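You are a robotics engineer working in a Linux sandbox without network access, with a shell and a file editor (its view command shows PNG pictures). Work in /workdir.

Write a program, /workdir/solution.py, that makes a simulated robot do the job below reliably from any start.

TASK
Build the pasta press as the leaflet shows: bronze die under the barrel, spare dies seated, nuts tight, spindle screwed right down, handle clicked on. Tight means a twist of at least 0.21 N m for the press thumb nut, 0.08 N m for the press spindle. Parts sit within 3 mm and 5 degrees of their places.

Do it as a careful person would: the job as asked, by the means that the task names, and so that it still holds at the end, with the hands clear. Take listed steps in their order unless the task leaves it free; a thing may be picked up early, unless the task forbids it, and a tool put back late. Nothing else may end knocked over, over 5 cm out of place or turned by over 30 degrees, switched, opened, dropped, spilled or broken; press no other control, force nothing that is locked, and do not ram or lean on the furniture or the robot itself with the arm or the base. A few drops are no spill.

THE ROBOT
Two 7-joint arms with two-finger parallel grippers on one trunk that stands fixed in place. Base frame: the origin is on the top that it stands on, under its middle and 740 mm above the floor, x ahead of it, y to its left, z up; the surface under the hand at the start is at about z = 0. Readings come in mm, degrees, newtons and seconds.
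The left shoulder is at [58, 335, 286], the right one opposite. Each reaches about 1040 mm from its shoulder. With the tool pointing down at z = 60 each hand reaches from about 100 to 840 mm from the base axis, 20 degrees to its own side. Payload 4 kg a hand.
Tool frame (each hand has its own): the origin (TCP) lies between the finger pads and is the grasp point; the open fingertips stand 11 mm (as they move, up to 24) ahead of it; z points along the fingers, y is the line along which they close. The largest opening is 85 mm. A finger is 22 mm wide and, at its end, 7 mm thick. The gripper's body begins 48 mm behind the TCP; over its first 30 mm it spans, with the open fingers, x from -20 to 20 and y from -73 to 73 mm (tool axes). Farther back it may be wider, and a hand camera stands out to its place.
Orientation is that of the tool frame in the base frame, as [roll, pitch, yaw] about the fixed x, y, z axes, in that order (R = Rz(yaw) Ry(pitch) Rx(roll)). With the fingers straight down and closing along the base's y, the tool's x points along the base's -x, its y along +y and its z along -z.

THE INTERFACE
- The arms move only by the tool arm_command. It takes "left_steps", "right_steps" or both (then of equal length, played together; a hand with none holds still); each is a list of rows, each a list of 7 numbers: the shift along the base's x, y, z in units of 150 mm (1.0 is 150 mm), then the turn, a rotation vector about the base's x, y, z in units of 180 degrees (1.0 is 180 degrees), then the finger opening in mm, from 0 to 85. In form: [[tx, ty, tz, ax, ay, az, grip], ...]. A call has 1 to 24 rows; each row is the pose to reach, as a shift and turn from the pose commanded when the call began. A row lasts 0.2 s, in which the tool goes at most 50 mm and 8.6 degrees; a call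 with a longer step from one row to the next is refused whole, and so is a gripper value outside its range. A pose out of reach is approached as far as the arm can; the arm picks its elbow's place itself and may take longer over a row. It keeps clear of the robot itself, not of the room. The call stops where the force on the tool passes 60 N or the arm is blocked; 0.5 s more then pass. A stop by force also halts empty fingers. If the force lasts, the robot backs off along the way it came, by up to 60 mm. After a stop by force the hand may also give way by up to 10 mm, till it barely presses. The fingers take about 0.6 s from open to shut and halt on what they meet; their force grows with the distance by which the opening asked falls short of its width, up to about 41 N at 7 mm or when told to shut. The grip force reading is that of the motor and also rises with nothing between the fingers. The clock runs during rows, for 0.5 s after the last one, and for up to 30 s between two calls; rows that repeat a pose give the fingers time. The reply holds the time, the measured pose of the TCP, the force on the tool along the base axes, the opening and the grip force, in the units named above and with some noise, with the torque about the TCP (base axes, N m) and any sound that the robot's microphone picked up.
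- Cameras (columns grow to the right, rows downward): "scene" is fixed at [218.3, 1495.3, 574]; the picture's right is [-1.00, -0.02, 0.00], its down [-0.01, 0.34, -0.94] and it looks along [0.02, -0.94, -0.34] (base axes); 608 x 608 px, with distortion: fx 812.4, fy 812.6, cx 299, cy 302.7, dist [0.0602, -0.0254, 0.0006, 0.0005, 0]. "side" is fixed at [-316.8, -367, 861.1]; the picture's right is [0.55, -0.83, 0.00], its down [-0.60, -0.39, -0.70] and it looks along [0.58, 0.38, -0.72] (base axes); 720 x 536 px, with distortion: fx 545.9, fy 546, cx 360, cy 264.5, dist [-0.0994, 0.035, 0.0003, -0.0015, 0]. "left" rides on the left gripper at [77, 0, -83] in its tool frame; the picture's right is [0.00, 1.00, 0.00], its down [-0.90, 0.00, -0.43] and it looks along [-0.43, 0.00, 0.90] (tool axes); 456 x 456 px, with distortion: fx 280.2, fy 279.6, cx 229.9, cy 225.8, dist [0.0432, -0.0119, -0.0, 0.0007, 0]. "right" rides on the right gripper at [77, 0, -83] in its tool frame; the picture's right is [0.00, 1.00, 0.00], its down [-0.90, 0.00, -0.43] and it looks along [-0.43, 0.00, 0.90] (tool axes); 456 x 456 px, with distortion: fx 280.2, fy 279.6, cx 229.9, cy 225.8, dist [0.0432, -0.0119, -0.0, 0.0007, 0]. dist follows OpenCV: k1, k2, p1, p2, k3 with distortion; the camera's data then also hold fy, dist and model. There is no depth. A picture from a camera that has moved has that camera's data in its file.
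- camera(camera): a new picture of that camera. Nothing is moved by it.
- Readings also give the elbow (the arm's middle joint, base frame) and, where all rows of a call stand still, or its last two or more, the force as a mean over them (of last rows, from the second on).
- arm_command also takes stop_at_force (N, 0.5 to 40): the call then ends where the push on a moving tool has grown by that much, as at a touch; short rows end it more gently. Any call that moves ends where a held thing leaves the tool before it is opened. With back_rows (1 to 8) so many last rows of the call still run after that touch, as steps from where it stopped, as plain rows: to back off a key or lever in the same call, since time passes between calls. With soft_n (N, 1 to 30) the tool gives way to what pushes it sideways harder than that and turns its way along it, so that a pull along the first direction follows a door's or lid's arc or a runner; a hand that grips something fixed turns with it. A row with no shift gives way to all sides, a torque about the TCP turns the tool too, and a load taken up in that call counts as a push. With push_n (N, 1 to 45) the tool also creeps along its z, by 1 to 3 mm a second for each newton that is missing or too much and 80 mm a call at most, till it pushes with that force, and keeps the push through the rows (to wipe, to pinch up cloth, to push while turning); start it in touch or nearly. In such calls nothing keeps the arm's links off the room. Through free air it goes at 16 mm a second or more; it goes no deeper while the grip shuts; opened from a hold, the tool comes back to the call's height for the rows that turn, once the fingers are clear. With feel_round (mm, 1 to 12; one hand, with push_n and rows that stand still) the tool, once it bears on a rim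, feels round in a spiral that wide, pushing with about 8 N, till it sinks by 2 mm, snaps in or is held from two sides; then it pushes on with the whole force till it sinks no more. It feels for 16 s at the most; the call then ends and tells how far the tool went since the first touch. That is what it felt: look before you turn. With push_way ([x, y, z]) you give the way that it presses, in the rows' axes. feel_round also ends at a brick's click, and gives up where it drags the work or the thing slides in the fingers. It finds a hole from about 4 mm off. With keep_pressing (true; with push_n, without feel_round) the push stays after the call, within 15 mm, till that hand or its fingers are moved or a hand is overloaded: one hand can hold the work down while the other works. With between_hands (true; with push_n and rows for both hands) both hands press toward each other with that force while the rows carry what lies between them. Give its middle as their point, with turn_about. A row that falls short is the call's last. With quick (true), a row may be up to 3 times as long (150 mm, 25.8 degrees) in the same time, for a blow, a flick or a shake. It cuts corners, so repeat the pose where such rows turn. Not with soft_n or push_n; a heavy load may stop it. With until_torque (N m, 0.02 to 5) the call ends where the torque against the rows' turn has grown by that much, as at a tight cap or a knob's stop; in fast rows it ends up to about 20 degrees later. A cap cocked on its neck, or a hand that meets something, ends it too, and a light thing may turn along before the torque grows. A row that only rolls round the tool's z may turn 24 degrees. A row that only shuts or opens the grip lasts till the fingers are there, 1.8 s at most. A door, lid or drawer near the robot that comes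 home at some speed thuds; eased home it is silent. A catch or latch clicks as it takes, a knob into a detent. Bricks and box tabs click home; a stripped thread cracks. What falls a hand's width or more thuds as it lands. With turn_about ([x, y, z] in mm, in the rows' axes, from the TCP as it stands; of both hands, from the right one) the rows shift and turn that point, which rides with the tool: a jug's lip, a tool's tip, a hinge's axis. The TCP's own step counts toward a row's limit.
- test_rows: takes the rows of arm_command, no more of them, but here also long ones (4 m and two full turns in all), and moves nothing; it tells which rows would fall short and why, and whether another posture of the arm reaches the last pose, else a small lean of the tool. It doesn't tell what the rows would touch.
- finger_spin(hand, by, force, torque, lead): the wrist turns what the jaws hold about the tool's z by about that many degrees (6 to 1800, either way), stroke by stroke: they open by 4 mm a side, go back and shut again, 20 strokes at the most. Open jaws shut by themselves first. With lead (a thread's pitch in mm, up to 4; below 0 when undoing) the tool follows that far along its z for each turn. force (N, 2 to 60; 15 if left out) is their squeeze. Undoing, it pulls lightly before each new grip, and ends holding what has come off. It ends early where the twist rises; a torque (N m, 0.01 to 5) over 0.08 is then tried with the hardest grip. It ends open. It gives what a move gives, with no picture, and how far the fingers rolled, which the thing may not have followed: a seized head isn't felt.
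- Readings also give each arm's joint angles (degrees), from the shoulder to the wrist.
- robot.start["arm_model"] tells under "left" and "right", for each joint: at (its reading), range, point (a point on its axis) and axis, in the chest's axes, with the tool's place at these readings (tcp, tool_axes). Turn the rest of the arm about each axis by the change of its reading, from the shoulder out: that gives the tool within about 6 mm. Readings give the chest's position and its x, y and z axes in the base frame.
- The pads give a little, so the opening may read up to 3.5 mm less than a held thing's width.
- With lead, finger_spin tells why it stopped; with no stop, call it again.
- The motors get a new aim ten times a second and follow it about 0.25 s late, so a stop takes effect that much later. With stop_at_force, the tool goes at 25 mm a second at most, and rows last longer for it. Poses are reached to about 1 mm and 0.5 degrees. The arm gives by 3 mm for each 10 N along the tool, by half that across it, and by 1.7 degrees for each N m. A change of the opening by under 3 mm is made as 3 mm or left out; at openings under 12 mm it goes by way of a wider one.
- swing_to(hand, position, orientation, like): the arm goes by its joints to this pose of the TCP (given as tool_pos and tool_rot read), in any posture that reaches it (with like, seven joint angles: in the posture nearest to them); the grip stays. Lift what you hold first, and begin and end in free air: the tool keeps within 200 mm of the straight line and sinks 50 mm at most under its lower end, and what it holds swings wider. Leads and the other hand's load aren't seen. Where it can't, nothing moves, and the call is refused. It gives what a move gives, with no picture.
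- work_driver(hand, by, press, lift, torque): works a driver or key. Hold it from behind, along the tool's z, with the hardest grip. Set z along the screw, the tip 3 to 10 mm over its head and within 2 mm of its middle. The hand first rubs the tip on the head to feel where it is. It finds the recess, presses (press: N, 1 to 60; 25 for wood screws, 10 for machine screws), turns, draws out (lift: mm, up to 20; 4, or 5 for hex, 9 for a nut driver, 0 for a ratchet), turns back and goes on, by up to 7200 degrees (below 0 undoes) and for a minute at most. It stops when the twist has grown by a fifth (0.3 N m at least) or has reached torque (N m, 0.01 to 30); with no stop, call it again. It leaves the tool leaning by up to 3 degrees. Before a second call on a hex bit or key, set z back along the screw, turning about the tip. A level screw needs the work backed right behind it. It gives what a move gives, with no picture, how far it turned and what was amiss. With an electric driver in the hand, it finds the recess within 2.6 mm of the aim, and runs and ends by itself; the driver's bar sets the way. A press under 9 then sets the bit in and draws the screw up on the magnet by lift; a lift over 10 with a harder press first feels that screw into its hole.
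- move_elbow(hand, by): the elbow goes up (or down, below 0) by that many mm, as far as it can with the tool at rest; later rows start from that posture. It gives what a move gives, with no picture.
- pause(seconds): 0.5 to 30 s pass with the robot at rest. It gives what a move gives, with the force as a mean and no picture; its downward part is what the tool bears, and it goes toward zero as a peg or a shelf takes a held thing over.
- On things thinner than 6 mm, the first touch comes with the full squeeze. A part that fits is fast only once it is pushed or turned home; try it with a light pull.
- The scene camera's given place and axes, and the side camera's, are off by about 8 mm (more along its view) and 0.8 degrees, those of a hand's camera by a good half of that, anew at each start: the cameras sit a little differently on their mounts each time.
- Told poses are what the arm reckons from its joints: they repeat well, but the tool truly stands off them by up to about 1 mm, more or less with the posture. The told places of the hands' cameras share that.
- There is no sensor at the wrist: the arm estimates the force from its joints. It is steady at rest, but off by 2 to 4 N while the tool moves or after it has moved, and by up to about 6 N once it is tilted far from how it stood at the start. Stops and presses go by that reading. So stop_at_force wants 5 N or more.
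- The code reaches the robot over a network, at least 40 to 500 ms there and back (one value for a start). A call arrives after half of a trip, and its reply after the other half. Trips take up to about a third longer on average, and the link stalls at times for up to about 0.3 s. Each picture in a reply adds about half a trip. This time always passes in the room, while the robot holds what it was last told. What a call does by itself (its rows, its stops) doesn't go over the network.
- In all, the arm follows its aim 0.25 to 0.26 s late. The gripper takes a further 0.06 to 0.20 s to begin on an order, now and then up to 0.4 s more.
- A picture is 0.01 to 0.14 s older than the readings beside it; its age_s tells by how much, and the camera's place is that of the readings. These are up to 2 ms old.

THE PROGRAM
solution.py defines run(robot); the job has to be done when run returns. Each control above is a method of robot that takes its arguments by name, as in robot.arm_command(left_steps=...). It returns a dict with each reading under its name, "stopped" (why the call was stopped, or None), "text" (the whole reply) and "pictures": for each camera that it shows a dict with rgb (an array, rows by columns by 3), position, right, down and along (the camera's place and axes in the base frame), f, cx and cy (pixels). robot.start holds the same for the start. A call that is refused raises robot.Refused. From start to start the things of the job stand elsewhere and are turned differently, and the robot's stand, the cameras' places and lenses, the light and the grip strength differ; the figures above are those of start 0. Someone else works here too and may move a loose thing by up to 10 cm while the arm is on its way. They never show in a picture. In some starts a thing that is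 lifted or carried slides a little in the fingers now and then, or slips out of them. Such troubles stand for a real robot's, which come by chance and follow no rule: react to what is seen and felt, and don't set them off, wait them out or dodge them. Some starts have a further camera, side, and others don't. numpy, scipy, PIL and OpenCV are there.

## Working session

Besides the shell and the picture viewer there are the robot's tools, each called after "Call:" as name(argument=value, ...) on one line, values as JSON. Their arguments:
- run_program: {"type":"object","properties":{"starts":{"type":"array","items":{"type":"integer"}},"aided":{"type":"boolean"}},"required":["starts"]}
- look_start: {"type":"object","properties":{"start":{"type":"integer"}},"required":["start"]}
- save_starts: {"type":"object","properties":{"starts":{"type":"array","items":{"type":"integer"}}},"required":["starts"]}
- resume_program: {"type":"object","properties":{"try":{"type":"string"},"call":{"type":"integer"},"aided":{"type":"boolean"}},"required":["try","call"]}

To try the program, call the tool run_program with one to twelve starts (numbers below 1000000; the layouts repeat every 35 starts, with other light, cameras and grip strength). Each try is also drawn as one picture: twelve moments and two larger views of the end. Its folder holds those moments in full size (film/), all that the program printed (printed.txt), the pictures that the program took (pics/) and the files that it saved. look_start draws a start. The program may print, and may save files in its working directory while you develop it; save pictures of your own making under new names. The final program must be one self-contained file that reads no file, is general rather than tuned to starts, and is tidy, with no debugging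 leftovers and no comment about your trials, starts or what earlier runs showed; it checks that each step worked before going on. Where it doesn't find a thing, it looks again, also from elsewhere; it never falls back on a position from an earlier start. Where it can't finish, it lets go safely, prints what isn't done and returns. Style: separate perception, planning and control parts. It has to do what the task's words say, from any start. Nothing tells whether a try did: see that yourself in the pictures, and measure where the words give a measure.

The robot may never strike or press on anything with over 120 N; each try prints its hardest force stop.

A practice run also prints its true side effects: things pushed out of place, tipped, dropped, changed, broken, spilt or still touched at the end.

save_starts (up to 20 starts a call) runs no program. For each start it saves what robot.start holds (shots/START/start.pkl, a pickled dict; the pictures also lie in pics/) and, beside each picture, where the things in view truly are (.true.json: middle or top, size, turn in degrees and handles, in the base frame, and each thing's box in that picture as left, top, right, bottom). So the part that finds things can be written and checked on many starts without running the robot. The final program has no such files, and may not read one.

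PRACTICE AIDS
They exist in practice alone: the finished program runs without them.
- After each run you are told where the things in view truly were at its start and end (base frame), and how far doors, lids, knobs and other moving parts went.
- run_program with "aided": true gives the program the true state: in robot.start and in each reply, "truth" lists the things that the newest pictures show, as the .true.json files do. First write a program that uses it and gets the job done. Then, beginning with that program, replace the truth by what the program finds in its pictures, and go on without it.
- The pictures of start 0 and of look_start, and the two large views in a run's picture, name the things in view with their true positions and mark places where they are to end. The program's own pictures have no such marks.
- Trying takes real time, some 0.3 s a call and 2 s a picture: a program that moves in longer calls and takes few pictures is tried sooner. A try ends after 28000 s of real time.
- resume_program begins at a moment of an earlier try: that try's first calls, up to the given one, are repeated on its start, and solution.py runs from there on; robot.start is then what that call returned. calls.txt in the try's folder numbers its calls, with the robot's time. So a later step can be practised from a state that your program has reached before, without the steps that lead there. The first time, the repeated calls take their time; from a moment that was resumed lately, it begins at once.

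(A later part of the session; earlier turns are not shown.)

```bash
cd /workdir && cat src/60_control.py src/65_crew.py src/70_scout.py
```

```text
# ======================================================================================
# Control: the arms
# ======================================================================================

class Trouble(Exception):
    """A step that did not work out."""


class Refusal(Trouble):
    """A call that the robot refused."""


def pose_from_reading(position, angles):
    pose = shift(*position)
    pose[:3, :3] = Rotation.from_euler("xyz", angles, degrees=True).as_matrix()
    return pose


OVERTRAVEL = 7.0     # beyond an expected touch, so that the arm's give builds up a clear force


def floats(values):
    return [float(value) for value in values]


class Link:
    """The robot, with its newest readings and the number of things that were heard to snap on."""

    def __init__(self, robot):
        self.robot = robot
        self.readings = dict(robot.start)
        self.snaps = 0

    def call(self, control, **arguments):
        try:
            reply = getattr(self.robot, control)(**arguments)
        except self.robot.Refused as refusal:
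            raise Refusal(f"{control} was refused: {refusal}") from refusal
        self.readings.update(reply)
        heard = " ".join(line for line in reply["text"].splitlines() if line.startswith("heard"))
        self.snaps += ("snap" in heard or "click" in heard) - ("pop" in heard)
        return reply


class Arm:
    """One arm: its readings, its commanded pose (`aim`) and the moves that it can make."""

    def __init__(self, link, name):
        self.link, self.name = link, name
        start = link.robot.start
        chest = shift(*start["chest position"])
        chest[:3, :3] = Rotation.from_matrix(np.array(start["chest axes"]).T).as_matrix()
        self.kinematics = Kinematics(start["arm_model"][name], chest)
        self.aim = self.pose
        self.opening = min(85.0, self.gap)
        self.mount = Mount(start["pictures"][name])
        self.camera = inverse(self.pose) @ View(start["pictures"][name], self.mount, []).told
        self.home = None        # the posture in which it rests
        self.reach = None       # the way straight down that the hand is on
        self.grasp = None       # the grip that the fingers are set for
        self.hold = None        # what they hold, and how
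        self.source = None      # the reach by which they took it, and its pose there

    @property
    def part(self):
        return self.hold and self.hold.part

    def reading(self, name):
        return np.array(self.link.readings[f"{self.name}_{name}"], float)

    @property
    def pose(self):
        return pose_from_reading(self.reading("tool_pos"), self.reading("tool_rot"))

    @property
    def joints(self):
        return self.reading("joint angles")

    @property
    def gap(self):
        return float(self.reading("finger_gap"))

    @property
    def holding(self):
        """Whether the fingers are shut on something as wide as their grip."""
        return self.opening == 0 and max(0.8, self.grasp.width - 5) < self.gap < self.grasp.width + 4

    def bodies(self, joints=None):
        """The foot, the limbs and the hand, now or in another posture."""
        tool = self.pose if joints is None else self.kinematics.forward(joints)[0][0]
        return self.kinematics.bodies(self.joints if joints is None else joints) + \
            [Body(hand(self.gap).whole, tool)]

    def rows(self, poses):
        return [floats([*(pose[:3, 3] - self.aim[:3, 3]) / 150,
                        *turn_of(pose @ inverse(self.aim)) / 180, self.opening]) for pose in poses]

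    def check_hold(self):
        if self.hold and not self.holding:
            raise Trouble(f"the {self.part.kind} has slipped out of the fingers")

    def run(self, poses, **options):
        """Go through poses, a row each; the last reply tells whether that was stopped."""
        for first in range(0, len(poses), 24):
            batch = poses[first:first + 24]
            reply = self.link.call("arm_command", **{f"{self.name}_steps": self.rows(batch)}, **options)
            self.aim = batch[-1]
            if reply["stopped"] or "push_n" in options or not alike(self.aim, self.pose, 8, 3):
                self.aim = self.pose
            self.check_hold()
            if reply["stopped"]:
                break
        return reply

    def move(self, goal, step=30.0, **options):
        return self.run(straight(self.aim, goal, step, 7.5), **options)

    def roll(self, angle):
        """Roll about the tool's z."""
        self.run(straight(self.aim, self.aim @ turn(Z * angle), angle=22))

    def settle(self, goal, within=0.3):
        """Go to a pose and make up for what the arm stands off it."""
        self.move(goal, step=15)
        for _ in range(3):
            pose = self.pose
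            if alike(goal, pose, within, within / 2):
                return
            self.move(goal @ inverse(pose) @ self.aim)
        if not alike(goal, self.pose, 2, 2):
            raise Trouble(f"the {self.name} hand doesn't get to its pose")

    def lower(self, depths, back=Z):
        """Go straight down, a row for each depth; tells whether something was met on the way.

        The force reading wanders, so a stop well before the end counts only if it comes again.
        """
        poses, last = [moved(self.aim, -back * depth) for depth in depths], np.inf
        while self.run(poses, stop_at_force=6)["stopped"]:
            left = [back @ (self.pose - pose)[:3, 3] for pose in poses]
            if left[-1] < OVERTRAVEL + 3 or left[-1] > last - 2:
                return True
            print("    early stop", round(left[-1], 1))  # dev
            poses, last = [pose for pose, ahead in zip(poses, left) if ahead > 0.5], left[-1]
        return False

    def push(self, force, rows=8, **options):
        self.run([self.aim] * rows, push_n=force, push_way=[0, 0, -1], **options)

    def spin(self, angle, fastening):
        """One stroke of screwing: how far the fingers rolled, and whether the torque was reached."""
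        reply = self.link.call("finger_spin", hand=self.name, by=float(angle),
                               torque=fastening.torque, lead=fastening.pitch * float(np.sign(angle)))
        self.aim = self.pose
        return abs(reply["fingers rolled"]), "torque asked" in (reply["stopped"] or "")

    def grip(self, opening):
        self.opening = float(np.clip(opening, 0, 85))
        return self.run([self.aim])

    def swing(self, joints, goal=None, splits=2):
        """Go by the joints to a posture, in parts if need be; False if the arm refuses to."""
        goal = self.kinematics.forward(joints)[0][0] if goal is None else goal
        with warnings.catch_warnings():
            warnings.filterwarnings("ignore", "Gimbal lock")
            angles = Rotation.from_matrix(goal[:3, :3]).as_euler("xyz", degrees=True)
        try:
            reply = self.link.call("swing_to", hand=self.name, position=floats(goal[:3, 3]),
                                   orientation=floats(angles), like=floats(joints))
        except Refusal:
            return splits > 0 and self.swing((self.joints + joints) / 2, None, splits - 1) and \
                self.swing(joints, goal, splits - 1)
        self.aim = goal if distance(goal, self.pose) < 3 else self.pose
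        self.check_hold()
        if reply["stopped"]:
            raise Trouble(f"the {self.name} arm was stopped on its way: {reply['stopped']}")
        return True


class Crew:
    """Both arms, and their ways through the scene.  One works while the other rests."""

    def __init__(self, robot, scene):
        self.link, self.scene = Link(robot), scene
        self.arms = self.left, self.right = Arm(self.link, "left"), Arm(self.link, "right")
        self.working = set(self.arms)

    def other(self, arm):
        return self.left if arm is self.right else self.right

    def view(self, arm, picture):
        robot = [Body(hand(arm.gap).fingers, arm.pose), TRUNK]
        return View(picture, arm.mount, robot + arm.bodies()[:2] + self.other(arm).bodies())

    def look(self, arm):
        self.link.call("pause", seconds=0.5)
        view = self.view(arm, self.link.call("camera", camera=arm.name)["pictures"][arm.name])
        if arm.part:
            arm.part.pose = arm.pose @ arm.hold.pose
        DEV.snap(self, arm, view)  # dev
        return view

    def obstacles(self, arm, without=(), other_joints=None):
        robot = [body.points for body in (TRUNK, *self.other(arm).bodies(other_joints))]
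        return Obstacles(self.scene, np.concatenate(robot), arm.bodies()[0].points, (*without, arm.part))

    def router(self, arm):
        load = (arm.part.shape, arm.hold.pose) if arm.part else None
        return Router(arm.kinematics, self.obstacles(arm), arm.gap, load)

    def engage(self, arm):
        if self.other(arm) in self.working and not self.other(arm).hold:
            self.rest(self.other(arm))
        self.working.add(arm)

    def swing(self, arm, router, posture, goal):
        """Swing to a posture; where the arm refuses a route, try another."""
        for attempt in range(4):
            way = next(itertools.islice(router.routes(arm.joints, posture), attempt, None), None)
            if not way:
                break
            if all(arm.swing(joints) for joints in way[:-1]) and arm.swing(posture, goal):
                return True
        return False

    def reacher(self, arm, part):
        return Reacher(arm.kinematics, self.obstacles(arm, [part], self.other(arm).home), part.kind)

    def hover(self, arm, reach):
        self.engage(arm)
        if not self.swing(arm, self.router(arm), reach.posture, reach.top):
            raise Trouble(f"the {arm.name} arm finds no way")
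        arm.reach = reach
        if reach.top is not reach.hover and arm.move(reach.hover, step=15)["stopped"]:
            raise Trouble(f"the {arm.name} hand was stopped")

    def withdraw(self, arm):
        """Go straight back to where the hand's reach began."""
        if arm.reach:
            back = arm.reach.back * (arm.reach.back @ (arm.reach.top - arm.aim)[:3, 3])
            stopped = arm.move(moved(arm.aim, back), step=12)["stopped"]
            if stopped:
                raise Trouble(f"the {arm.name} hand was stopped on its way back: {stopped}")
            arm.reach = None

    def travel(self, arm, goals, room):
        """Swing to the first of the tool poses that has room and a clear way, if there is one."""
        router = self.router(arm)
        return any(self.swing(arm, router, posture, goals[index])
                   for index, posture in itertools.islice(router.stances(goals, room), 4))

    def rest(self, arm):
        """Tuck an arm in beside its own foot, as far outward as the room allows."""
        side = 1 if arm is self.left else -1
        shoulder = shift(*arm.kinematics.shoulder[:2])
        poses = [shoulder @ turn(Z * side * angle) @ tool_pose((out, 0, 330), 0)
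                 for out in (230, 300) for angle in range(60, -21, -10)]
        if not self.travel(arm, poses, room=20.0):
            raise Trouble(f"the {arm.name} arm finds no way to its rest")
        arm.home = arm.joints
        self.working.discard(arm)


# ======================================================================================
# Control: looking round
# ======================================================================================

CEILING = Body(Shape([box((120, 760), (-800, 800), (234, 235))], spacing=25), np.eye(4))


class Scout:
    """Takes the hand cameras where they are needed to keep the scene up to date."""

    def __init__(self, crew):
        self.crew, self.scene = crew, crew.scene

    def view(self, arm, target, away, yaw, spread=90):
        """A view of a point on the table from so far away, turned about that way, if one can be had."""
        options = sorted(itertools.product(np.linspace(-spread, spread, 7), (0, 12, -12, 24, -24, 36)),
                         key=lambda option: abs(option[0]) + 2 * abs(option[1]))
        inward = unit(np.array([400, arm.kinematics.shoulder[1] / 2]) - target)
        self.crew.engage(arm)
        poses = [viewpoint(arm.camera, (*target + step * inward, 0), away + back, yaw + more, lean)
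                 for step, back in ((0, 0), (0, 60), (90, 0), (0, 130)) for more, lean in options]
        return [self.crew.look(arm)] if self.crew.travel(arm, poses, room=20.0) else []

    def sweep(self, yaw=0):
        """Views that cover the whole table."""
        views = []
        for arm, lanes in ((self.crew.left, (1040, 770)), (self.crew.right, (500, 230))):
            for x, lane in ((490, 0), (190, 0), (190, 1), (490, 1)):
                views += self.view(arm, np.array([x, self.scene.right_wall + lanes[lane]]), 420, yaw)
        return views

    def circle(self, arm, target, yaws, away=380):
        out = heading(target[:2] - arm.kinematics.shoulder[:2])
        return [view for yaw in yaws for view in self.view(arm, target[:2], away, out + yaw, spread=20)]

    def survey(self):
        """Find the walls and all parts, and calibrate the cameras on the way."""
        crew, scene = self.crew, self.scene
        views = [crew.view(arm, crew.link.robot.start["pictures"][arm.name]) for arm in crew.arms]
        scene.unknown = [CEILING]
        scene.find_walls(views)
        for yaw in (0, 90, -90):
            views += self.sweep(yaw)
            scene.find_walls(views)
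            scene.find_large(views)
            if not scene.lacks(("leaflet", "base")):
                break
        if not scene.one("base"):
            raise Trouble("the base of the press is not to be seen")
        for arm in (crew.right, crew.left):
            views += self.circle(arm, scene.one("base").middle, (-135, -45, 45, 135))
        quality = scene.calibrate(views)
        scene.find_small(scene.table(views))
        print("survey", round(quality, 2), scene.lacks(LOOSE_KINDS))  # dev
        if scene.lacks(LOOSE_KINDS):
            scene.find_small(scene.table(views + self.sweep(90)))
            print("survey again", scene.lacks(LOOSE_KINDS))  # dev
        scene.unknown = []
        crew.rest(crew.left)

    def inspect(self, part):
        """Look at a part from close by and from several sides."""
        views = []
        for arm in sorted(self.crew.arms, key=lambda arm: arm not in self.crew.working):
            if len(views) < 3:
                views += self.circle(arm, part.middle, (-110, 0, 110, 180), away=230)
        if len(views) > 1:
            self.scene.find_anew(part, views)

    def update(self, views, least, step):
        for _ in range(3):
            found = self.scene.update(views, least, step)
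            for part in found:
                self.inspect(part)
            if not any(part in self.scene.mistaken for part in found):
                break

    def look_again(self, arm, spot, step):
        """Look round a spot where something has changed, and over the whole table if need be."""
        self.scene.mistaken = []
        views = self.circle(arm, spot, (-70, 0, 70))
        self.update(views, 2 * LIKELY, step)
        for yaw in (0, 90):
            if self.scene.lacks([step.kind]):
                views += self.sweep(yaw)
                self.update(views, LIKELY, step)
```

```bash
cd /workdir && cat src/80_builder.py src/90_run.py
```

```text
# ======================================================================================
# Control: building the press
# ======================================================================================

def descent(total, *marks, pace=5.0):
    """Depths for the rows of a way down; they are short around the marks."""
    depths = [0.0]
    while len(depths) < 2 or depths[-1] < total - 1e-6:
        near = min([abs(mark - depths[-1] - 1.5) for mark in marks] + [99])
        depths.append(min(total, depths[-1] + np.clip((near - 3) / 2, 1, pace)))
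    return depths[1:]


class Carrier:
    """Takes parts from the table and puts them on the press."""

    def __init__(self, crew):
        self.crew, self.scene = crew, crew.scene

    def plan(self, kind, grips, onward):
        """The best arm, loose part, grip and reach to take a part from which `onward` has a reach."""
        best = None
        for arm, part in itertools.product(self.crew.arms, self.scene.loose(kind)):
            reacher = self.crew.reacher(arm, part)
            for grip in sorted(grips, key=lambda grip: grip.cost):
                bonus = (arm in self.crew.working) * 1.5 - grip.cost
                if best and best[0] > 34 + bonus:
                    break
                pick = reacher.to_part(grip, part.pose)
                place = pick and onward(reacher, grip, part)
                if place and (not best or pick.merit + place.merit + bonus > best[0]):
                    best = pick.merit + place.merit + bonus, arm, part, grip, pick
        if best: print("  plan", best[1].name, round(best[0], 1), "cost", round(best[3].cost, 1), np.round(best[4].posture))  # dev
        return best and best[1:]

    def to_place(self, step):
        return lambda reacher, grip, _: reacher.to_place(grip, step, self.scene.one("base"))

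    def to_same_spot(self, reacher, grip, part):
        return reacher.to_part(grip, part.pose)

    def to_free_spot(self, reacher, grip, part):
        return next(filter(None, (reacher.to_part(grip, spot) for spot in free_spots(self.scene, part))), None)

    def come_over(self, arm, part, grip, reach):
        """Bring the hand over a loose part; returns the tool's pose at it, by a last look."""
        arm.grasp = grip
        arm.grip(grip.opening)
        self.crew.hover(arm, reach)
        expected = part.pose
        view = self.crew.look(arm)
        if not self.scene.confirm(part, [view]):
            DEV.draw(view, [part])  # dev
            self.scene.parts.remove(part)
            raise Trouble(f"the {part.kind} is not where it was")
        DEV.draw(view, [part])  # dev
        tool = part.pose @ inverse(expected) @ reach.tool
        arm.move(raised(tool, PICK_RISE))
        return tool

    def pick(self, arm, part, grip, reach):
        arm.source = reach, part.pose
        tool = self.come_over(arm, part, grip, reach)
        if arm.lower(descent(PICK_RISE - 8)):
            raise Trouble(f"the hand met something over the {part.kind}")
        arm.settle(raised(tool, 6))
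        if arm.lower(descent(6, 6)):
            raise Trouble(f"the hand met something beside the {part.kind}")
        arm.grip(0)
        if not arm.holding:
            print("    gap", arm.gap)  # dev
            raise Trouble(f"the fingers missed the {part.kind}")
        view = self.crew.look(arm)
        offset = (inverse(arm.pose) @ tool)[:3, 3] * [1, 0, 1]
        part.pose = arm.pose @ shift(*offset) @ inverse(grip.pose)
        arm.hold = Hold(part, arm.pose, view, self.scene.parts)
        DEV.draw(view, [part])  # dev
        self.crew.withdraw(arm)

    def release(self, arm):
        arm.hold = None
        arm.grip(arm.grasp.opening)

    def put_down(self, arm):
        """Stand the held part on a free spot of the table, or else put it back where it was."""
        part, grip = arm.part, arm.grasp.holding(arm.hold.pose)
        reach = self.to_free_spot(self.crew.reacher(arm, part), grip, part)
        if not (reach or arm.source):
            raise Trouble(f"there is no free spot for the {part.kind}")
        self.crew.hover(arm, reach or arm.source[0])
        arm.lower(descent(PICK_RISE + OVERTRAVEL, PICK_RISE))
        if reach:
            part.pose, part.rest = reach.tool @ arm.hold.pose, laid_rest(part.kind)
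        else:
            part.pose = arm.source[1]
        self.release(arm)
        self.crew.withdraw(arm)

    def look_at_hold(self, arm):
        view = self.crew.look(arm)
        if not arm.hold.follow(arm.pose, view, self.scene.parts):
            DEV.draw(view, [arm.part])  # dev
            raise Trouble(f"the {arm.part.kind} can't be made out between the fingers")
        return view

    def hand_over(self, giver):
        """Let the other hand take the held part from the far side; returns that hand's arm."""
        crew, taker, hold = self.crew, self.crew.other(giver), giver.hold
        counters = counter_grips(hold.part.kind, hold.pose, giver.gap)
        poses = meeting_poses(crew.router(giver), crew.router(taker), [tool for _, tool in counters])
        if not (poses and crew.travel(giver, poses, room=MARGIN)):
            raise Trouble(f"the hands can't meet with the {hold.part.kind}")
        self.look_at_hold(giver)
        for grip, tool in counter_grips(hold.part.kind, hold.pose, giver.gap):
            reach = crew.reacher(taker, hold.part).along_tool(giver.pose @ tool)
            if reach:
                break
        else:
            raise Trouble(f"the other hand can't get at the {hold.part.kind}")
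        print("    meet", giver.pose[:3, 3].round(), giver.joints.round(), reach.posture.round())  # dev
        taker.grasp = grip
        taker.grip(grip.opening)
        crew.hover(taker, reach)
        taker.settle(moved(reach.tool, 35 * reach.back))
        crew.look(taker)  # dev
        met = taker.lower(descent(35, pace=3), reach.back)
        print("    taker", met, np.round((inverse(reach.tool) @ taker.pose)[:3, 3], 1))  # dev
        if met:
            raise Trouble(f"the other hand met something beside the {hold.part.kind}")
        taker.grip(0)
        if not taker.holding:
            raise Trouble(f"the other hand missed the {hold.part.kind}")
        hold.pose, taker.hold, taker.reach = inverse(taker.pose) @ hold.part.pose, hold, None
        taker.source = None
        giver.reach = Reach(giver.aim, giver.aim @ shift(z=-PICK_RISE), giver.joints)
        self.release(giver)
        crew.withdraw(giver)
        crew.look(taker)  # dev
        return taker

    def draw_out(self, kind):
        """Draw a part out of a tight spot, with the fingertips on its top."""
        arms = sorted(self.crew.arms, key=lambda arm: arm not in self.crew.working)
        for part, arm in itertools.product(self.scene.loose(kind), arms):
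            reacher, spots = self.crew.reacher(arm, part), free_spots(self.scene, part)
            reach = spots and reacher.to_top(part)
            offset = reacher.way_out(part, reach, spots[0][:3, 3]) if reach else None
            if offset is not None:
                print("    draw", arm.name, offset.round())  # dev
                tool = self.come_over(arm, part, SHUT, reach)
                arm.lower(descent(PICK_RISE + tool[2, 3] - fingertip(0) - 4, PICK_RISE))
                arm.move(raised(arm.aim, -2))
                arm.move(moved(arm.aim, offset), step=4, stop_at_force=20)
                part.pose = moved(part.pose, offset)
                return self.crew.withdraw(arm)
        return None

    def fetch(self, step):
        """Take a part for a step, first shifting or turning it if it can't be taken there as it lies."""
        kind = step.kind
        for _ in range(3):
            if plan := self.plan(kind, GRIPS[kind], self.to_place(step)):
                self.pick(*plan)
                return plan[0]
            if plan := self.plan(kind, GRIPS[kind] + SHIFTING_GRIPS[kind], self.to_free_spot):
                self.pick(*plan)
                self.put_down(plan[0])
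            elif plan := self.plan(kind, TURNING_GRIPS.get(kind, []), self.to_same_spot):
                self.pick(*plan)
                self.put_down(self.hand_over(plan[0]))
            else:
                self.draw_out(kind)
                break
        raise Trouble(f"no hand could take the {kind} to its place")

    def hover(self, arm, step):
        """Hold the part over its place; returns the reach, and a view from there."""
        scene, part = self.scene, arm.part
        for _ in range(3):
            reach = self.crew.reacher(arm, part).to_place(arm.grasp, step, scene.one("base"))
            if not reach:
                raise Trouble(f"the {part.kind} can't be taken to its place")
            self.crew.hover(arm, reach)
            view = self.look_at_hold(arm)
            if alike(arm.hold.pose, inverse(arm.grasp.pose), 6, 4):
                return reach, view
            DEV.draw(view, [part])  # dev
            arm.grasp = arm.grasp.holding(arm.hold.pose)
            self.crew.withdraw(arm)
        raise Trouble(f"the {part.kind} keeps sliding in the fingers")

    def approach(self, arm, step):
        """Bring the held part just over its entry; returns its place."""
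        scene, base = self.scene, self.scene.one("base")
        reach, view = self.hover(arm, step)
        twin = inverse(raised(base.pose @ step.place, step.slide)) @ reach.tool @ inverse(arm.grasp.pose)
        if scene.follow_press([view]) is False:
            DEV.draw(view, scene.press + [arm.part])  # dev
            raise Trouble("the press is not where it was")
        place = base.pose @ step.place @ twin
        if step.mate != "base":
            mate = scene.one(step.mate)
            scene.follow_fitted(mate, [view])
            place[:2, 3] = mate.pose[:2, 3]
        DEV.draw(view, scene.press + [arm.part])  # dev
        arm.settle(raised(place @ inverse(arm.hold.pose), step.entry + 4))
        return place

    def insert(self, arm, step, tool):
        """Lower the held part, feeling round where it bears; whether it got to where it belongs."""
        goal, last = tool[2, 3] + step.slide + step.proud, np.inf
        while True:
            above = arm.pose[2, 3] - goal
            entry = arm.pose[2, 3] - tool[2, 3] - step.entry
            met = arm.lower(descent(above + OVERTRAVEL * (step.slide == 0), entry, above))
            above = arm.pose[2, 3] - goal
            print("    insert", met, "above", round(above, 1), np.round(arm.pose[:2, 3] - tool[:2, 3], 1), arm.reading("ft_force"))  # dev
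            if above < 2.2:
                return met or step.slide > 0
            if above > last - 1.0:
                return above < min(5, (step.entry - step.proud) / 2)
            last = above
            arm.push(10, rows=2, feel_round=4)
            print("    feel", round(arm.pose[2, 3] - goal, 1), np.round(arm.pose[:2, 3] - tool[:2, 3], 1))  # dev

    def place(self, arm, step):
        scene, part = self.scene, arm.part
        for _ in range(2):
            place = self.approach(arm, step)
            if self.insert(arm, step, place @ inverse(arm.hold.pose)):
                break
            self.crew.look(arm)  # dev
            self.crew.withdraw(arm)
        else:
            raise Trouble(f"the {step.kind} doesn't go in")
        self.release(arm)
        part.pose, part.step = raised(place, step.proud), step
        arm.move(raised(arm.aim, min(55, arm.reach.top[2, 3] - arm.aim[2, 3])), step=15)
        view = self.crew.look(arm)
        scene.follow_press([view])
        scene.follow_fitted(part, [view])
        DEV.draw(view, scene.press)  # dev
        self.crew.withdraw(arm)
        share = presence(part, [view], scene.parts)
        if share is not None and share < 0.08:
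            scene.parts.remove(part)
            raise Trouble(f"the {step.kind} is not seen in its place")


STROKES = (170, 120, 80, 50)
FEELER = 16.0       # the opening at which the fingertips bear on a part's top beside its pin or rod


class Fastener:
    """Screws or pushes home the parts that stand proud of their places."""

    def __init__(self, crew):
        self.crew, self.scene = crew, crew.scene

    def hover(self, part, grip, strokes):
        """Bring a hand over a part; returns its arm, the stroke, and the tool's pose at home."""
        crew, base = self.crew, self.scene.one("base")
        for stroke in strokes:
            reaches = {arm: crew.reacher(arm, part).to_place(grip, part.step, base, stroke)
                       for arm in crew.arms}
            able = [arm for arm in crew.arms if reaches[arm]]
            if able:
                break
        else:
            raise Trouble(f"no hand has room to fasten the {part.kind}")
        arm = max(able, key=lambda arm: reaches[arm].merit + 3 * (arm in crew.working))
        print("  fasten", arm.name, stroke, round(reaches[arm].merit, 1), np.round(reaches[arm].posture))  # dev
        arm.grasp = grip
        arm.grip(max(grip.opening, 50))
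        crew.hover(arm, reaches[arm])
        view = crew.look(arm)
        if self.scene.follow_press([view]) is False:
            raise Trouble("the press is not where it was")
        self.scene.follow_fitted(part, [view])
        DEV.draw(view, self.scene.press)  # dev
        arm.grip(grip.opening)
        tool = reaches[arm].tool.copy()
        tool[:2, 3] = part.pose[:2, 3]
        return arm, stroke, tool

    def feel(self, arm, part, tool, opening):
        """Set the fingertips on a part's top; returns how far it stands above its place."""
        place = (self.scene.one("base").pose @ part.step.place)[2, 3]
        level = place + part.step.fastening.top + fingertip(opening)
        above = part.step.proud + 5
        arm.move(raised(arm.aim, level + above - arm.aim[2, 3]), step=15)
        arm.grip(opening)
        arm.settle(raised(tool, level + above - tool[2, 3]), within=0.6)
        if not arm.lower(descent(above + OVERTRAVEL, above - part.pose[2, 3] + place, pace=2)):
            raise Trouble(f"the {part.kind} is not felt in its place")
        height = arm.pose[2, 3] - level
        print("    feel top", round(height, 1))  # dev
        part.pose = raised(part.pose, place + height - part.pose[2, 3])
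        return height

    def run_down(self, arm, tool, height, stroke, fastening):
        """Screw stroke by stroke; whether the torque was reached."""
        rolled = 0.0
        for _ in range(int((height / fastening.pitch + 1.5) * 360 / stroke) + 1):
            arm.roll(-rolled)
            arm.settle(raised(tool, max(height, 0)), within=0.8)
            rolled, tight = arm.spin(stroke, fastening)
            height -= fastening.pitch * rolled / 360
            rolled = wrap(yaw_of(tool) - yaw_of(arm.pose) - 90) + 90
            if tight:
                print("    tight at", round(height, 1), "t", self.crew.link.readings["time_s"])  # dev
                break
        arm.roll(-rolled)
        return tight

    def screw(self, part):
        grip, fastening = GRIPS[part.kind][0], part.step.fastening
        arm, stroke, tool = self.hover(part, grip, STROKES)
        height = self.feel(arm, part, tool, FEELER)
        for _ in range(3):
            arm.move(raised(arm.aim, 4))
            arm.grip(grip.opening)
            if arm.lower(descent(arm.aim[2, 3] - tool[2, 3] - max(height, 0))):
                raise Trouble(f"the hand met something beside the {part.kind}")
            tight = self.run_down(arm, tool, height, stroke, fastening)
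            height = self.feel(arm, part, tool, FEELER)
            if tight and height < 1.5:
                return self.crew.withdraw(arm)
        raise Trouble(f"the {part.kind} doesn't go home")

    def click(self, part, snaps):
        """Push a part till more than so many snaps have been heard."""
        arm, _, tool = self.hover(part, SHUT, (0,))
        self.feel(arm, part, tool, 0)
        for force in (30, 45):
            if self.crew.link.snaps <= snaps:
                arm.push(force)
                print("    push", force, self.crew.link.snaps - snaps, np.round(arm.pose[:3, 3] - tool[:3, 3], 1), arm.reading("ft_force"))  # dev
        height = self.feel(arm, part, tool, 0)
        self.crew.withdraw(arm)
        if self.crew.link.snaps <= snaps or height > 2.0:
            raise Trouble(f"the {part.kind} doesn't click on")


class Builder:
    """Works through the leaflet's steps, and sets things right where one goes wrong."""

    def __init__(self, robot):
        self.scene = Scene()
        self.crew = Crew(robot, self.scene)
        self.scout, self.carrier, self.fastener = Scout(self.crew), Carrier(self.crew), Fastener(self.crew)
        self.done = []

    def work(self, step, snaps):
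        if not self.scene.fitted(step):
            self.carrier.place(self.carrier.fetch(step), step)
        if step.fastening and step.fastening.pitch:
            self.fastener.screw(self.scene.fitted(step))
        elif step.fastening:
            self.fastener.click(self.scene.fitted(step), snaps)

    def free_hand(self, arm):
        """Put down what a hand still holds, forget what it has lost, and take it up into the clear."""
        if arm.hold and arm.holding:
            self.crew.withdraw(arm)
            self.carrier.put_down(arm)
        elif arm.grasp:
            if arm.hold:
                self.scene.parts.remove(arm.part)
            self.carrier.release(arm)
            self.crew.withdraw(arm)

    def recover(self, step):
        """Free the hands after a trouble and look at what has become of the things round them."""
        arms = sorted(self.crew.working, key=lambda arm: bool(arm.hold))
        spot = arms[-1].pose[:3, 3]
        print("   recover", arms[-1].name, spot, arms[-1].gap, "t", self.crew.link.readings["time_s"], "call", DEV.calls)  # dev
        for arm in arms:
            self.free_hand(arm)
        self.scout.look_again(arms[-1], spot, step)

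    def persist(self, step):
        print("STEP", step.kind, self.crew.link.readings["time_s"], "call", DEV.calls)  # dev
        snaps = self.crew.link.snaps
        for attempt in range(10):
            try:
                if attempt:
                    self.recover(step)
                return self.work(step, snaps)
            except Trouble as trouble:
                print(f"{step.kind}: {trouble}")
        raise Trouble(f"the {step.kind} could not be fitted")

    def build(self):
        self.scout.survey()
        for step in STEPS:
            DEV.save(self, STEPS.index(step))  # dev
            self.persist(step)
            self.done.append(step)

    def finish(self):
        """Let go, take the hands clear, and tell what isn't done."""
        for arm in self.crew.arms:
            try:
                if arm in self.crew.working:
                    self.free_hand(arm)
                    self.crew.rest(arm)
            except Trouble as trouble:
                print(f"The {arm.name} hand is not put away: {trouble}")
        left = [step.kind for step in STEPS if step not in self.done]
        print("Not done: " + ", ".join(left) if left else "The pasta press is built.")


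def run(robot):
    builder = Builder(robot)
    try:
        builder.build()
    except Trouble as trouble:
        print(f"Stopped: {trouble}")
    finally:
        builder.finish()
```

```bash
cd /workdir && for f in build.py ed.py hooks.py run_a.py fake.py plan_all.py replay.py raws.py ov.py core.py; do echo "### $f"; cat dev/$f; done
```

```text
### build.py
"""build.py RUNFILE [STATEFILE] [NAME=VALUE...] -> dev build;  build.py final -> the final program"""
import glob,sys,base64,zlib,pickle
src=''.join(open(f).read() for f in sorted(glob.glob('/workdir/src/*.py')))
if sys.argv[1]=='final':
    src=''.join(l for l in src.splitlines(True) if not l.rstrip().endswith('# dev'))
else:
    src+='\n\n'+open('/workdir/dev/hooks.py').read()+'\nRESUME=None\nLAST=99\n'
    for a in sys.argv[2:]:
        if '=' in a: src+=a+'\n'
        else:
            raw=open(a,'rb').read(); S=pickle.loads(raw); print('resume at call',S['calls'],'step',S['step'])
            src+='RESUME=%r\n'%base64.b64encode(zlib.compress(raw))
    src+=open(sys.argv[1]).read()
open('/workdir/solution.py','w').write(src)
### ed.py
def sub(p,old,new,cnt=1):
    s=open(p).read(); assert old in s,(p,old); open(p,'w').write(s.replace(old,new,cnt))
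def between(p,a,b,new):
    s=open(p).read(); i=s.index(a); j=s.index(b,i) if b else len(s); open(p,'w').write(s[:i]+new+s[j:])
### hooks.py
import pickle, time, traceback, os, base64, zlib
import builtins
_out=open('dev.txt','w')
def print(*a,**k):
    k['file']=_out; builtins.print(*a,**k); _out.flush()
class DEV:
    NAMES={'pasta press base':'base','catch dish':'dish','short press column':'short column','long press column':'long column','press barrel':'barrel','press piston':'piston','press bridge':'bridge','press thumb nut':'nut','press spindle':'spindle','press handle':'handle'}
    truth=[]; n=0; calls=0; log=[]; settles=[]; crew=None
    @staticmethod
    def snap(crew,arm,view):
        r=crew.link.readings; DEV.truth=r.get('truth') or []; DEV.n+=1
        if isinstance(DEV.truth,dict): DEV.truth=DEV.truth.get('things',[])
        DEV.log.append(dict(n=DEV.n,call=DEV.calls,hand=arm.name,picture=r['pictures'][arm.name],truth=DEV.truth,hold=(arm.hold.pose,arm.hold.error,arm.hold.quality) if arm.hold else None,held=crew.scene.parts.index(arm.part) if arm.part else None,
            readings={k:v for k,v in r.items() if k not in('pictures','text','truth','arm_model')},parts=DEV.parts(crew.scene),mount=(arm.mount.correction,arm.mount.wood)))
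    @staticmethod
    def parts(scene): return [(p.kind,p.pose,STEPS.index(p.step) if p.step else None,rests(p.kind).index(p.rest) if p.rest else None) for p in scene.parts]
    @staticmethod
    def error(part):
        T=[t for t in DEV.truth if DEV.NAMES.get(t['name'],t['name'])==part.kind]
        if not T: return ''
        t=min(T,key=lambda t:np.linalg.norm(part.middle-t['centre']))
        s='err'+str(np.round(part.middle-t['centre'],1))
        if part.kind in BARS+('base',): s+=' yaw%.1f'%(wrap(2*(yaw_of(part.pose)-t['yaw']))/2)
        if t['tilt']: s+=' tilt%s'%t['tilt']
        return s
    @staticmethod
    def draw(v,bodies,scale=2):
        im=cv2.resize(v.image.clip(0,255).astype(np.uint8),None,fx=scale,fy=scale,interpolation=cv2.INTER_CUBIC)
        bodies=list(bodies)+[p for p in DEV.crew.scene.all('base') if len(bodies)>1 and p not in bodies]
        for b in bodies:
            c=Contour(b,v,[o for o in bodies if o is not b])
            for p in c.pixels if len(c) else []:
                q=((p+.5)*scale-.5).round().astype(int); im[q[1]:q[1]+2,q[0]:q[0]+2]=(255,0,255)
        cv2.imwrite('ov%03d.jpg'%DEV.n,im[...,::-1])
    @staticmethod
    def start(robot,RESUME=None):
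        call=Link.call
        def counted(self,control,**a):
            try: r=call(self,control,**a)
            except Refusal as e:
                print('    REFUSED',control,e,{k:np.round(v,1).tolist() for k,v in a.items() if k in('like','position')},self.readings.get(a.get('hand','')+'_joint angles')); raise
            DEV.calls+=1
            if r.get('stopped') and ('stop_at_force' not in a or 'left the' in r['stopped']): print('    STOP',DEV.calls,control,r['stopped'][:120].replace('the commanded pose is now the measured one',''))
            for l in r['text'].split('\n'):
                if not l.startswith(('time_s','left_','right_','chest','stopped','truth')) and 'joints allow' not in l and not l.startswith(('fingers rolled','strokes')) and control!='camera' and l.strip(): print('    TEXT',l[:300])
            return r
        Link.call=counted
        if RESUME:
            S=pickle.loads(zlib.decompress(base64.b64decode(RESUME)))
            now=dict(robot.start); robot.start={**S['start'],**{k:v for k,v in now.items() if k!='pictures'}}
            for p in robot.start['pictures'].values(): p['rgb']=np.full((456,456,3),100,np.uint8)
        b=Builder(robot); DEV.crew=b.crew
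        if RESUME:
            DEV.calls,DEV.n=S['calls'],S['n']; b.scene.right_wall,b.scene.far_wall=S['walls']
            for k,pose,fitted,rest in S['parts']:
                p=Part(k,pose); p.step=None if fitted is None else STEPS[fitted]; p.rest=None if rest is None else rests(k)[rest]; b.scene.parts.append(p)
            for a in b.crew.arms: a.mount.correction,a.mount.wood,a.home,a.camera=S[a.name]
            b.crew.working={a for a in b.crew.arms if a.name in S['working']}
        return b,(S['step'] if RESUME else None)
    @staticmethod
    def save(b,step):
        st={k:v for k,v in b.crew.link.robot.start.items() if k not in('text','truth')}
        st['pictures']={h:{k:v for k,v in st['pictures'][h].items() if k!='rgb'} for h in('left','right')}
        S=dict(start=st,calls=DEV.calls,n=DEV.n,step=step,walls=(b.scene.right_wall,b.scene.far_wall),parts=DEV.parts(b.scene),working=[a.name for a in b.crew.working])
        for a in b.crew.arms: S[a.name]=(a.mount.correction,a.mount.wood,a.home,a.camera)
        pickle.dump(S,open('state%02d.pkl'%step,'wb'))
    @staticmethod
    def end(robot):
        builtins.print(''.join(open('dev.txt').readlines()[-1:])[:200])
        pickle.dump(dict(log=DEV.log,start=robot.start),open('log.pkl','wb'))
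### run_a.py
def run(robot):
    b,first=DEV.start(robot,RESUME)
    try:
        try:
            if first is None: b.build()
            else:
                b.done=STEPS[:first]
                for i in range(first,min(LAST+1,len(STEPS))):
                    DEV.save(b,i); b.persist(STEPS[i]); b.done.append(STEPS[i])
        except Trouble as t: print('Stopped:',t)
        b.finish()
    except Exception: traceback.print_exc(file=_out); traceback.print_exc(file=__import__('sys').stdout)
    finally: DEV.end(robot)
### fake.py
# a kinematic stand-in for the robot, for dry runs of planning code
class Fake:
    class Refused(Exception): pass
    def __init__(s,n):
        s.start=start_of(n); s.r=dict(s.start); s.r['text']=''; s.r['stopped']=None; s.k={h:kin_of(s.start,h) for h in('left','right')}; s.log=[]
    def set(s,h,j):
        T=s.k[h].forward(j)[0][0]
        s.r[h+'_tool_pos']=T[:3,3]; s.r[h+'_tool_rot']=Rotation.from_matrix(T[:3,:3]).as_euler('xyz',degrees=True); s.r[h+'_joint angles']=np.array(j)
    def swing_to(s,hand,position,orientation,like):
        s.log.append(('swing',hand,np.round(position),np.round(like))); s.set(hand,like); return dict(s.r)
    def camera(s,camera): return dict(s.r)
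    def pause(s,seconds): return dict(s.r)
    def arm_command(s,left_steps=None,right_steps=None,**o):
        for h,rows in(('left',left_steps),('right',right_steps)):
            if rows:
                T=pose_from_reading(s.r[h+'_tool_pos'],s.r[h+'_tool_rot'])
                P=[moved(turned_about(T,np.array(r[3:6])*180,T[:3,3]),np.array(r[:3])*150) for r in rows]
                path=s.k[h].follow(s.r[h+'_joint angles'],P)
                if path is None: print('FAKE: falls short',h)
                else: s.set(h,path[-1])
                s.r[h+'_finger_gap']=rows[-1][6]
        return dict(s.r)
### plan_all.py
# planning only, on the scenes found in the logs: can every step be planned and routed?
exec(open('/workdir/dev/core.py').read()); exec(open('/workdir/dev/fake.py').read())
class DEV:
    snap=draw=staticmethod(lambda *a:None); error=staticmethod(lambda p:'')
import io,contextlib,warnings; warnings.simplefilter("ignore")
def dry(s):
    parts,rw,fw=pickle.load(open(f'/workdir/dev/scene{s}.pkl','rb'))
    b=Builder(Fake(s)); c=b.carrier; sc=b.scene; sc.parts=[Part(*p) for p in parts]; sc.right_wall,sc.far_wall=rw,fw
    out=[];t=time.time();stage=''
    for a in b.crew.arms: b.crew.rest(a)
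    for st in STEPS:
        try:
            tag=''
            for rep in range(2):
                with contextlib.redirect_stdout(io.StringIO()):
                    plan=c.plan(st.kind,GRIPS[st.kind],c.to_place(st)); direct=bool(plan)
                    if not plan and not rep: plan=c.plan(st.kind,GRIPS[st.kind]+SHIFTING_GRIPS[st.kind],c.to_free_spot)
                if not plan: raise Trouble('no plan'+tag)
                arm,part,grip,reach=plan
                arm.grip(grip.opening); stage='pick'; b.crew.hover(arm,reach); arm.grip(grip.width); arm.move(reach.top)
                h=arm.hold=Hold.__new__(Hold); h.part,h.pose=part,inverse(grip.pose)
                r2=(c.to_place(st) if direct else c.to_free_spot)(b.crew.reacher(arm,part),grip,part)
                stage='place'; b.crew.hover(arm,r2); arm.grip(grip.opening); arm.move(r2.top); arm.hold=None
                tag+=f"{arm.name[0]}{reach.merit:.0f}/{r2.merit:.0f}"+(f"c{grip.cost:.0f}" if grip.cost else '')
                if direct: break
                tag+='>>'; part.pose=r2.tool@inverse(grip.pose)
            out.append(f"{st.kind[:3]}:{tag}")
        except Trouble as e:
            out.append(f"**{st.kind}: {e} {stage}**"); part=[p for p in sc.all(st.kind) if not p.fitted][0]
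        part.pose=sc.one('base').pose@st.place; part.step=st
        for a in b.crew.arms: a.hold=None
        if st.fastening:
            try:
                with contextlib.redirect_stdout(io.StringIO()):
                    arm,stroke,tool=b.fastener.hover(part,*((GRIPS[part.kind][0],STROKES) if st.fastening.pitch else (Grip(0,Z*30,play=0),(0,))))
                b.crew.withdraw(arm); out.append(f"[{arm.name[0]}{stroke}]")
            except Trouble as e: out.append(f"**fasten {e}**")
    print(s,'%.0fs'%(time.time()-t),len(b.crew.link.robot.log),' '.join(out),flush=True)
Arm.check_hold=lambda s:None; Crew.look=lambda s,a:None; Scene.follow_press=Scene.follow_fitted=lambda *a:True
if __name__=='__main__':
    from multiprocessing import Pool
    with Pool(2) as P: P.map(dry,[int(a) for a in sys.argv[1:]],1)
### replay.py
exec(open('/workdir/dev/logs.py').read()); exec(open('/workdir/dev/fake.py').read())
import warnings; warnings.simplefilter('ignore')
import os; _cwd=os.getcwd(); os.chdir('/tmp'); exec(open('/workdir/dev/hooks.py').read()); os.chdir(_cwd); del print
_L={}
def logof(run):
    if run not in _L: _L[run]=pickle.load(open(f'/workdir/runs/{run}/log.pkl','rb'))
    return _L[run]
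def at(run,n):
    """builder (with a fake robot), arm and view at picture n of a run"""
    L=logof(run); e=[x for x in L['log'] if x['n']==n][0] if n>0 else L['log'][n]
    S=pickle.load(open(sorted(glob.glob(f'/workdir/runs/{run}/state*.pkl'))[0],'rb')) if glob.glob(f'/workdir/runs/{run}/state*.pkl') else None
    f=Fake.__new__(Fake); f.start=dict(L['start']); f.r={**f.start,**e['readings']}; f.k={h:kin_of(f.start,h) for h in('left','right')}; f.log=[]
    b=Builder(f); b.crew.link.readings.update(e['readings']); DEV.crew=b.crew; DEV.truth=e['truth']
    for k,pose,fitted,rest in e['parts']:
        p=Part(k,pose); p.step=None if fitted is None or fitted is False else STEPS[fitted]; p.rest=None if rest is None else rests(k)[min(rest,len(rests(k))-1)]; b.scene.parts.append(p)
    if S: b.scene.right_wall,b.scene.far_wall=S['walls']
    for a in b.crew.arms:
        a.aim=a.pose; a.opening=a.gap
        if S: a.mount.correction,a.mount.wood,a.home,a.camera=S[a.name]
    arm=getattr(b.crew,e['hand']); arm.mount.correction,arm.mount.wood=e['mount']; b.crew.working={arm}
    if e['held'] is not None: 
        h=arm.hold=Hold.__new__(Hold); h.part=b.scene.parts[e['held']]
        h.pose,h.error,h.quality=e['hold'] if isinstance(e['hold'],tuple) else (e['hold'],np.eye(4),.65)
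    return b,arm,b.crew.view(arm,e['picture'])
def zoom(v,bodies,point,r=30,sc=6):
    im=overlay(v,bodies,sc,(255,0,255)); m=(im==(255,0,255)).all(-1); im[cv2.dilate(m.astype(np.uint8),np.ones((2,2)))>0]=(255,0,255)
    c=((v.project(point)+.5)*sc).astype(int); im=np.pad(im,((r*sc,r*sc),(r*sc,r*sc),(0,0)))
    return im[c[1]:c[1]+2*r*sc,c[0]:c[0]+2*r*sc]
### raws.py
import sys
exec(open('/workdir/dev/replay.py').read())
# raws.py ncols size RUN:n[:kind[:r]] ...   (picture with the overlay of a kind)
ims=[]; n,size=int(sys.argv[1]),int(sys.argv[2])
for a in sys.argv[3:]:
    p=a.split(':'); b,arm,v=at(p[0],int(p[1])); B=b.scene.all(p[2].replace('_',' ')) if len(p)>2 else []
    im=zoom(v,B,B[0].middle,r=int(p[3]),sc=3) if len(p)>3 else overlay(v,B,2)
    ims.append(cv2.resize(im,(size,size),interpolation=cv2.INTER_AREA))
grid_of(ims,n)
### ov.py
import sys,cv2,numpy as np
# ov.py ncols size RUN:idx[:x,y,r] ...
n,size=int(sys.argv[1]),int(sys.argv[2]); ims=[]
for a in sys.argv[3:]:
    p=a.split(':'); im=cv2.imread(f'/workdir/runs/{p[0]}/ov{int(p[1]):03d}.jpg')
    if len(p)>2: x,y,r=map(int,p[2].split(',')); im=im[max(0,y-r):y+r,max(0,x-r):x+r]
    ims.append(cv2.resize(im,(size,size),interpolation=cv2.INTER_AREA))
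while len(ims)%n: ims.append(0*ims[0])
cv2.imwrite('/workdir/view/a.png',np.vstack([np.hstack(ims[i:i+n]) for i in range(0,len(ims),n)]))
### core.py
import glob as _g,sys,pickle,time
sys.path.insert(0,'/workdir/dev')
for _f in sorted(_g.glob('/workdir/src/*.py')): exec(compile(open(_f).read(),_f,'exec'))
def kin_of(st,h):
    chest=shift(*st['chest position']); return Kinematics(st['arm_model'][h],chest)
def start_of(s): return pickle.load(open(f'/workdir/shots/{s}/start.pkl','rb'))
```

```bash
cd /workdir && time OMP_NUM_THREADS=1 python3 dev/plan_all.py 0 2 3 4 5 6 7 10 24 2>&1 | tail -40; cat dev/logs.py; cat dev/t23.py dev/t22.py
```

```text
0 14s 58 whi:r18/18 red:l18/14 dis:l18/5 sho:l17/16c3 sho:l17/17c3 die:l13/11 bro:l18/9 bar:l15/18c1>>l16/15 pis:r18/16 lon:r18/13 lon:l18/15 bri:l18/17 nut:l18/15 [l170] nut:l17/17 [l170] spi:l16/17 [l170] han:l18/18 [l0]
2 21s 77 whi:l18/17 red:l18/18c1>>l15/18 dis:l17/11 sho:l17/17c3 sho:l17/17c3 die:r18/13 bro:l18/18c1>>r18/15 bar:l15/18 pis:l18/17 lon:r18/15 lon:r18/15 bri:l16/18 nut:l18/17 [l170] nut:l18/17 [l170] spi:r16/15c8 [r170] han:l18/18 [l0]
3 14s 55 whi:r14/18 red:l18/16 dis:l18/7 sho:l17/16c3 sho:l17/17c3 die:l14/12 bro:l18/13 bar:r18/18 pis:r17/17 lon:r18/15 lon:r18/14 bri:l13/17 nut:l18/16 [l170] nut:l18/17 [l170] spi:l17/17c5 [l170] han:l18/18 [l0]
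4 19s 78 whi:l18/18 red:l17/18c1>>l16/16 dis:r18/11 sho:r17/17c3 sho:r17/17c3 die:r18/13 bro:l18/18c1>>l18/15 bar:l18/18 pis:l16/18c1>>l18/17 lon:r17/15 lon:r17/15 bri:l18/18 nut:l18/17 [l170] nut:l18/17 [l170] spi:l13/16c8 [l170] han:l18/18 [l0]
5 20s 76 whi:l18/15 red:l18/18c1>>l18/18 dis:l18/11 sho:l17/17c3 sho:l18/14c9 die:r18/13 bro:l18/15 bar:l11/18 pis:r16/17 lon:r18/15 lon:r18/15 bri:r18/18 nut:l18/17 [l170] nut:l18/17 [l170] spi:l17/17c3 [l170] han:l18/18 [l0]
6 20s 70 whi:r17/18 red:r13/18 dis:r12/11 sho:r17/17c3 sho:r17/17c3 die:l15/18c3>>l16/12 bro:l17/13 bar:l18/16 pis:l18/16 lon:l18/14 lon:l18/15 bri:r16/18 nut:l18/17 [l170] nut:l18/17 [l170] spi:l17/17c3 [l170] han:l18/18 [l0]
7 21s 77 whi:l18/18 red:l18/16 dis:l18/9 sho:l18/17c3 sho:l17/17c3 die:r18/13 bro:r15/18c4>>r15/14 bar:r18/17 pis:l15/17 lon:r18/14 lon:r18/15 bri:r18/18 nut:l18/17 [l170] nut:l18/17 [l170] spi:l18/15c5 [l170] han:l18/18 [l0]
10 16s 74 whi:l18/18 red:r13/18 dis:r18/11 sho:r18/17c3 sho:r17/17c3 die:r14/13 bro:l18/15 bar:l16/18c2>>l15/18 pis:l18/17 lon:r18/15 lon:r18/15 bri:r18/18 nut:l18/17 [l170] nut:l18/17 [l170] spi:l14/17c8 [l170] han:l18/18 [l0]
24 20s 82 whi:l18/12 red:l17/15c2>>r18/18 dis:l18/11 sho:l16/17c3 sho:l16/17c3 die:l10/13 bro:l18/14 bar:l15/18 pis:l18/17 lon:l18/15 lon:l18/15 bri:r15/18 nut:l18/17 [l170] nut:l18/17 [l170] spi:r9/14c6 [r170] han:l18/18 [l0]
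exec(open('/workdir/dev/core.py').read())
from PIL import Image
from lay2 import truth
import glob
NAMES={'pasta press base':'base','catch dish':'dish','short press column':'short column','long press column':'long column','press barrel':'barrel','press piston':'piston','press bridge':'bridge','press thumb nut':'nut','press spindle':'spindle','press handle':'handle'}
def load(path):
    L=pickle.load(open(path+'/log.pkl','rb')); mounts={h:Mount(L['start']['pictures'][h]) for h in('left','right')}; views=[]
    def mk(h,pic,r,tag):
        o='left' if h=='right' else 'right'; P=lambda h:pose_from_reading(r[h+'_tool_pos'],r[h+'_tool_rot'])
        rob=[Body(hand(r[h+'_finger_gap']).fingers,P(h)),TRUNK,Body(hand(r[o+'_finger_gap']).whole,P(o))]+kin_of(L['start'],h).bodies(np.array(r[h+'_joint angles']))[:2]+kin_of(L['start'],o).bodies(np.array(r[o+'_joint angles']))
        v=View(pic,mounts[h],rob); v.tag=tag; v.side=h; v.r=r; views.append(v)
    for h in mounts: mk(h,L['start']['pictures'][h],L['start'],'start')
    for e in L['log']: mk(e['hand'],e['picture'],e['readings'],e['tag'])
    return views,mounts,L
def true_parts(s):
    out=[]
    for t in truth(s):
        k=NAMES.get(t['name'],t['name']); sh=SHAPES[k]
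        P=planar(*t['centre'],t['yaw'])
        if t['tilt']>20: P=P@turn(X*t['tilt'])
        P=P@shift(z=-sh.middle[2])
        if t['tilt']<3: P[2,3]=round(P[2,3]/10)*10
        p=Part(k,P); p.t=t; out.append(p)
    return out
def runs():
    r={}
    for p in sorted(glob.glob('/workdir/runs/009_start24')+glob.glob('/workdir/runs/01[01]_start*')): r[int(p.split('start')[1])]=p
    return r
def overlay(v,bodies,scale=2,color=(255,0,255)):
    im=cv2.resize(v.image.clip(0,255).astype(np.uint8),None,fx=scale,fy=scale,interpolation=cv2.INTER_CUBIC)
    for b in bodies:
        c=Contour(b,v,[o for o in bodies if o is not b])
        for p in c.pixels if len(c) else []:
            q=((p+.5)*scale-.5).round().astype(int); im[q[1],q[0]]=color
    return im
def grid_of(ims,n,path='/workdir/view/a.png'):
    ims=list(ims); H=max(i.shape[0] for i in ims);W=max(i.shape[1] for i in ims)
    ims=[np.pad(i,((0,H-i.shape[0]),(0,W-i.shape[1]),(0,0))) for i in ims]
    while len(ims)%n: ims.append(np.zeros_like(ims[0]))
    Image.fromarray(np.vstack([np.hstack(ims[i:i+n]) for i in range(0,len(ims),n)]).astype(np.uint8)).save(path)
def loadcal(s):
    views,mounts,L=load(runs()[s]); cal=pickle.load(open('/workdir/dev/cal.pkl','rb'))[s]
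    for h in mounts: mounts[h].correction=cal[h]
    return views,mounts,L
exec(open('/workdir/dev/replay.py').read())
for run,name,call in (('023_start8','red die',112),('023_start8','bronze die',707),('023_start14','die plate',292),('023_start9','press handle',962),('023_start14','press handle',1127)):
    L=logof(run)['log']; i=[k for k,e in enumerate(L) if e['call']>call][0]
    print(run,name)
    for e in L[i-1:i+4]: print('  ',e['n'],e['call'],len(e['truth']),[(t['centre'],t['yaw'],t['tilt']) for t in e['truth'] if t['name']==name])
    print('  ',[l.strip() for l in open(f'/workdir/runs/{run}/calls.txt').readlines()[call-5:call]])
exec(open('/workdir/dev/replay.py').read())
L=logof('023_start8')['log']
b,arm,v=at('023_start8',[e['n'] for e in L if e['call']>389][2])
sc=b.scene; part=sc.one('bronze die'); st=STEPS[6]
print([(p.kind,p.middle.round()) for p in sc.parts if np.linalg.norm(p.middle-part.middle)<200])
for a in b.crew.arms:
    r=b.crew.reacher(a,part); g=GRIPS['bronze die'][0]
    T=[part.pose@t@g.pose for t in twins('bronze die')][::3]
    print(a.name,[r.room(g,t,[0,30,70]) for t in T]); P=a.kinematics.postures(T); print(P.round()[:3])
    print([round(r.obstacles.limb_clearance(a.kinematics.limbs(p)[1])) for p in P if not np.isnan(p[0])])
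real	1m31.244s
user	2m39.708s
sys	0m3.355s
```

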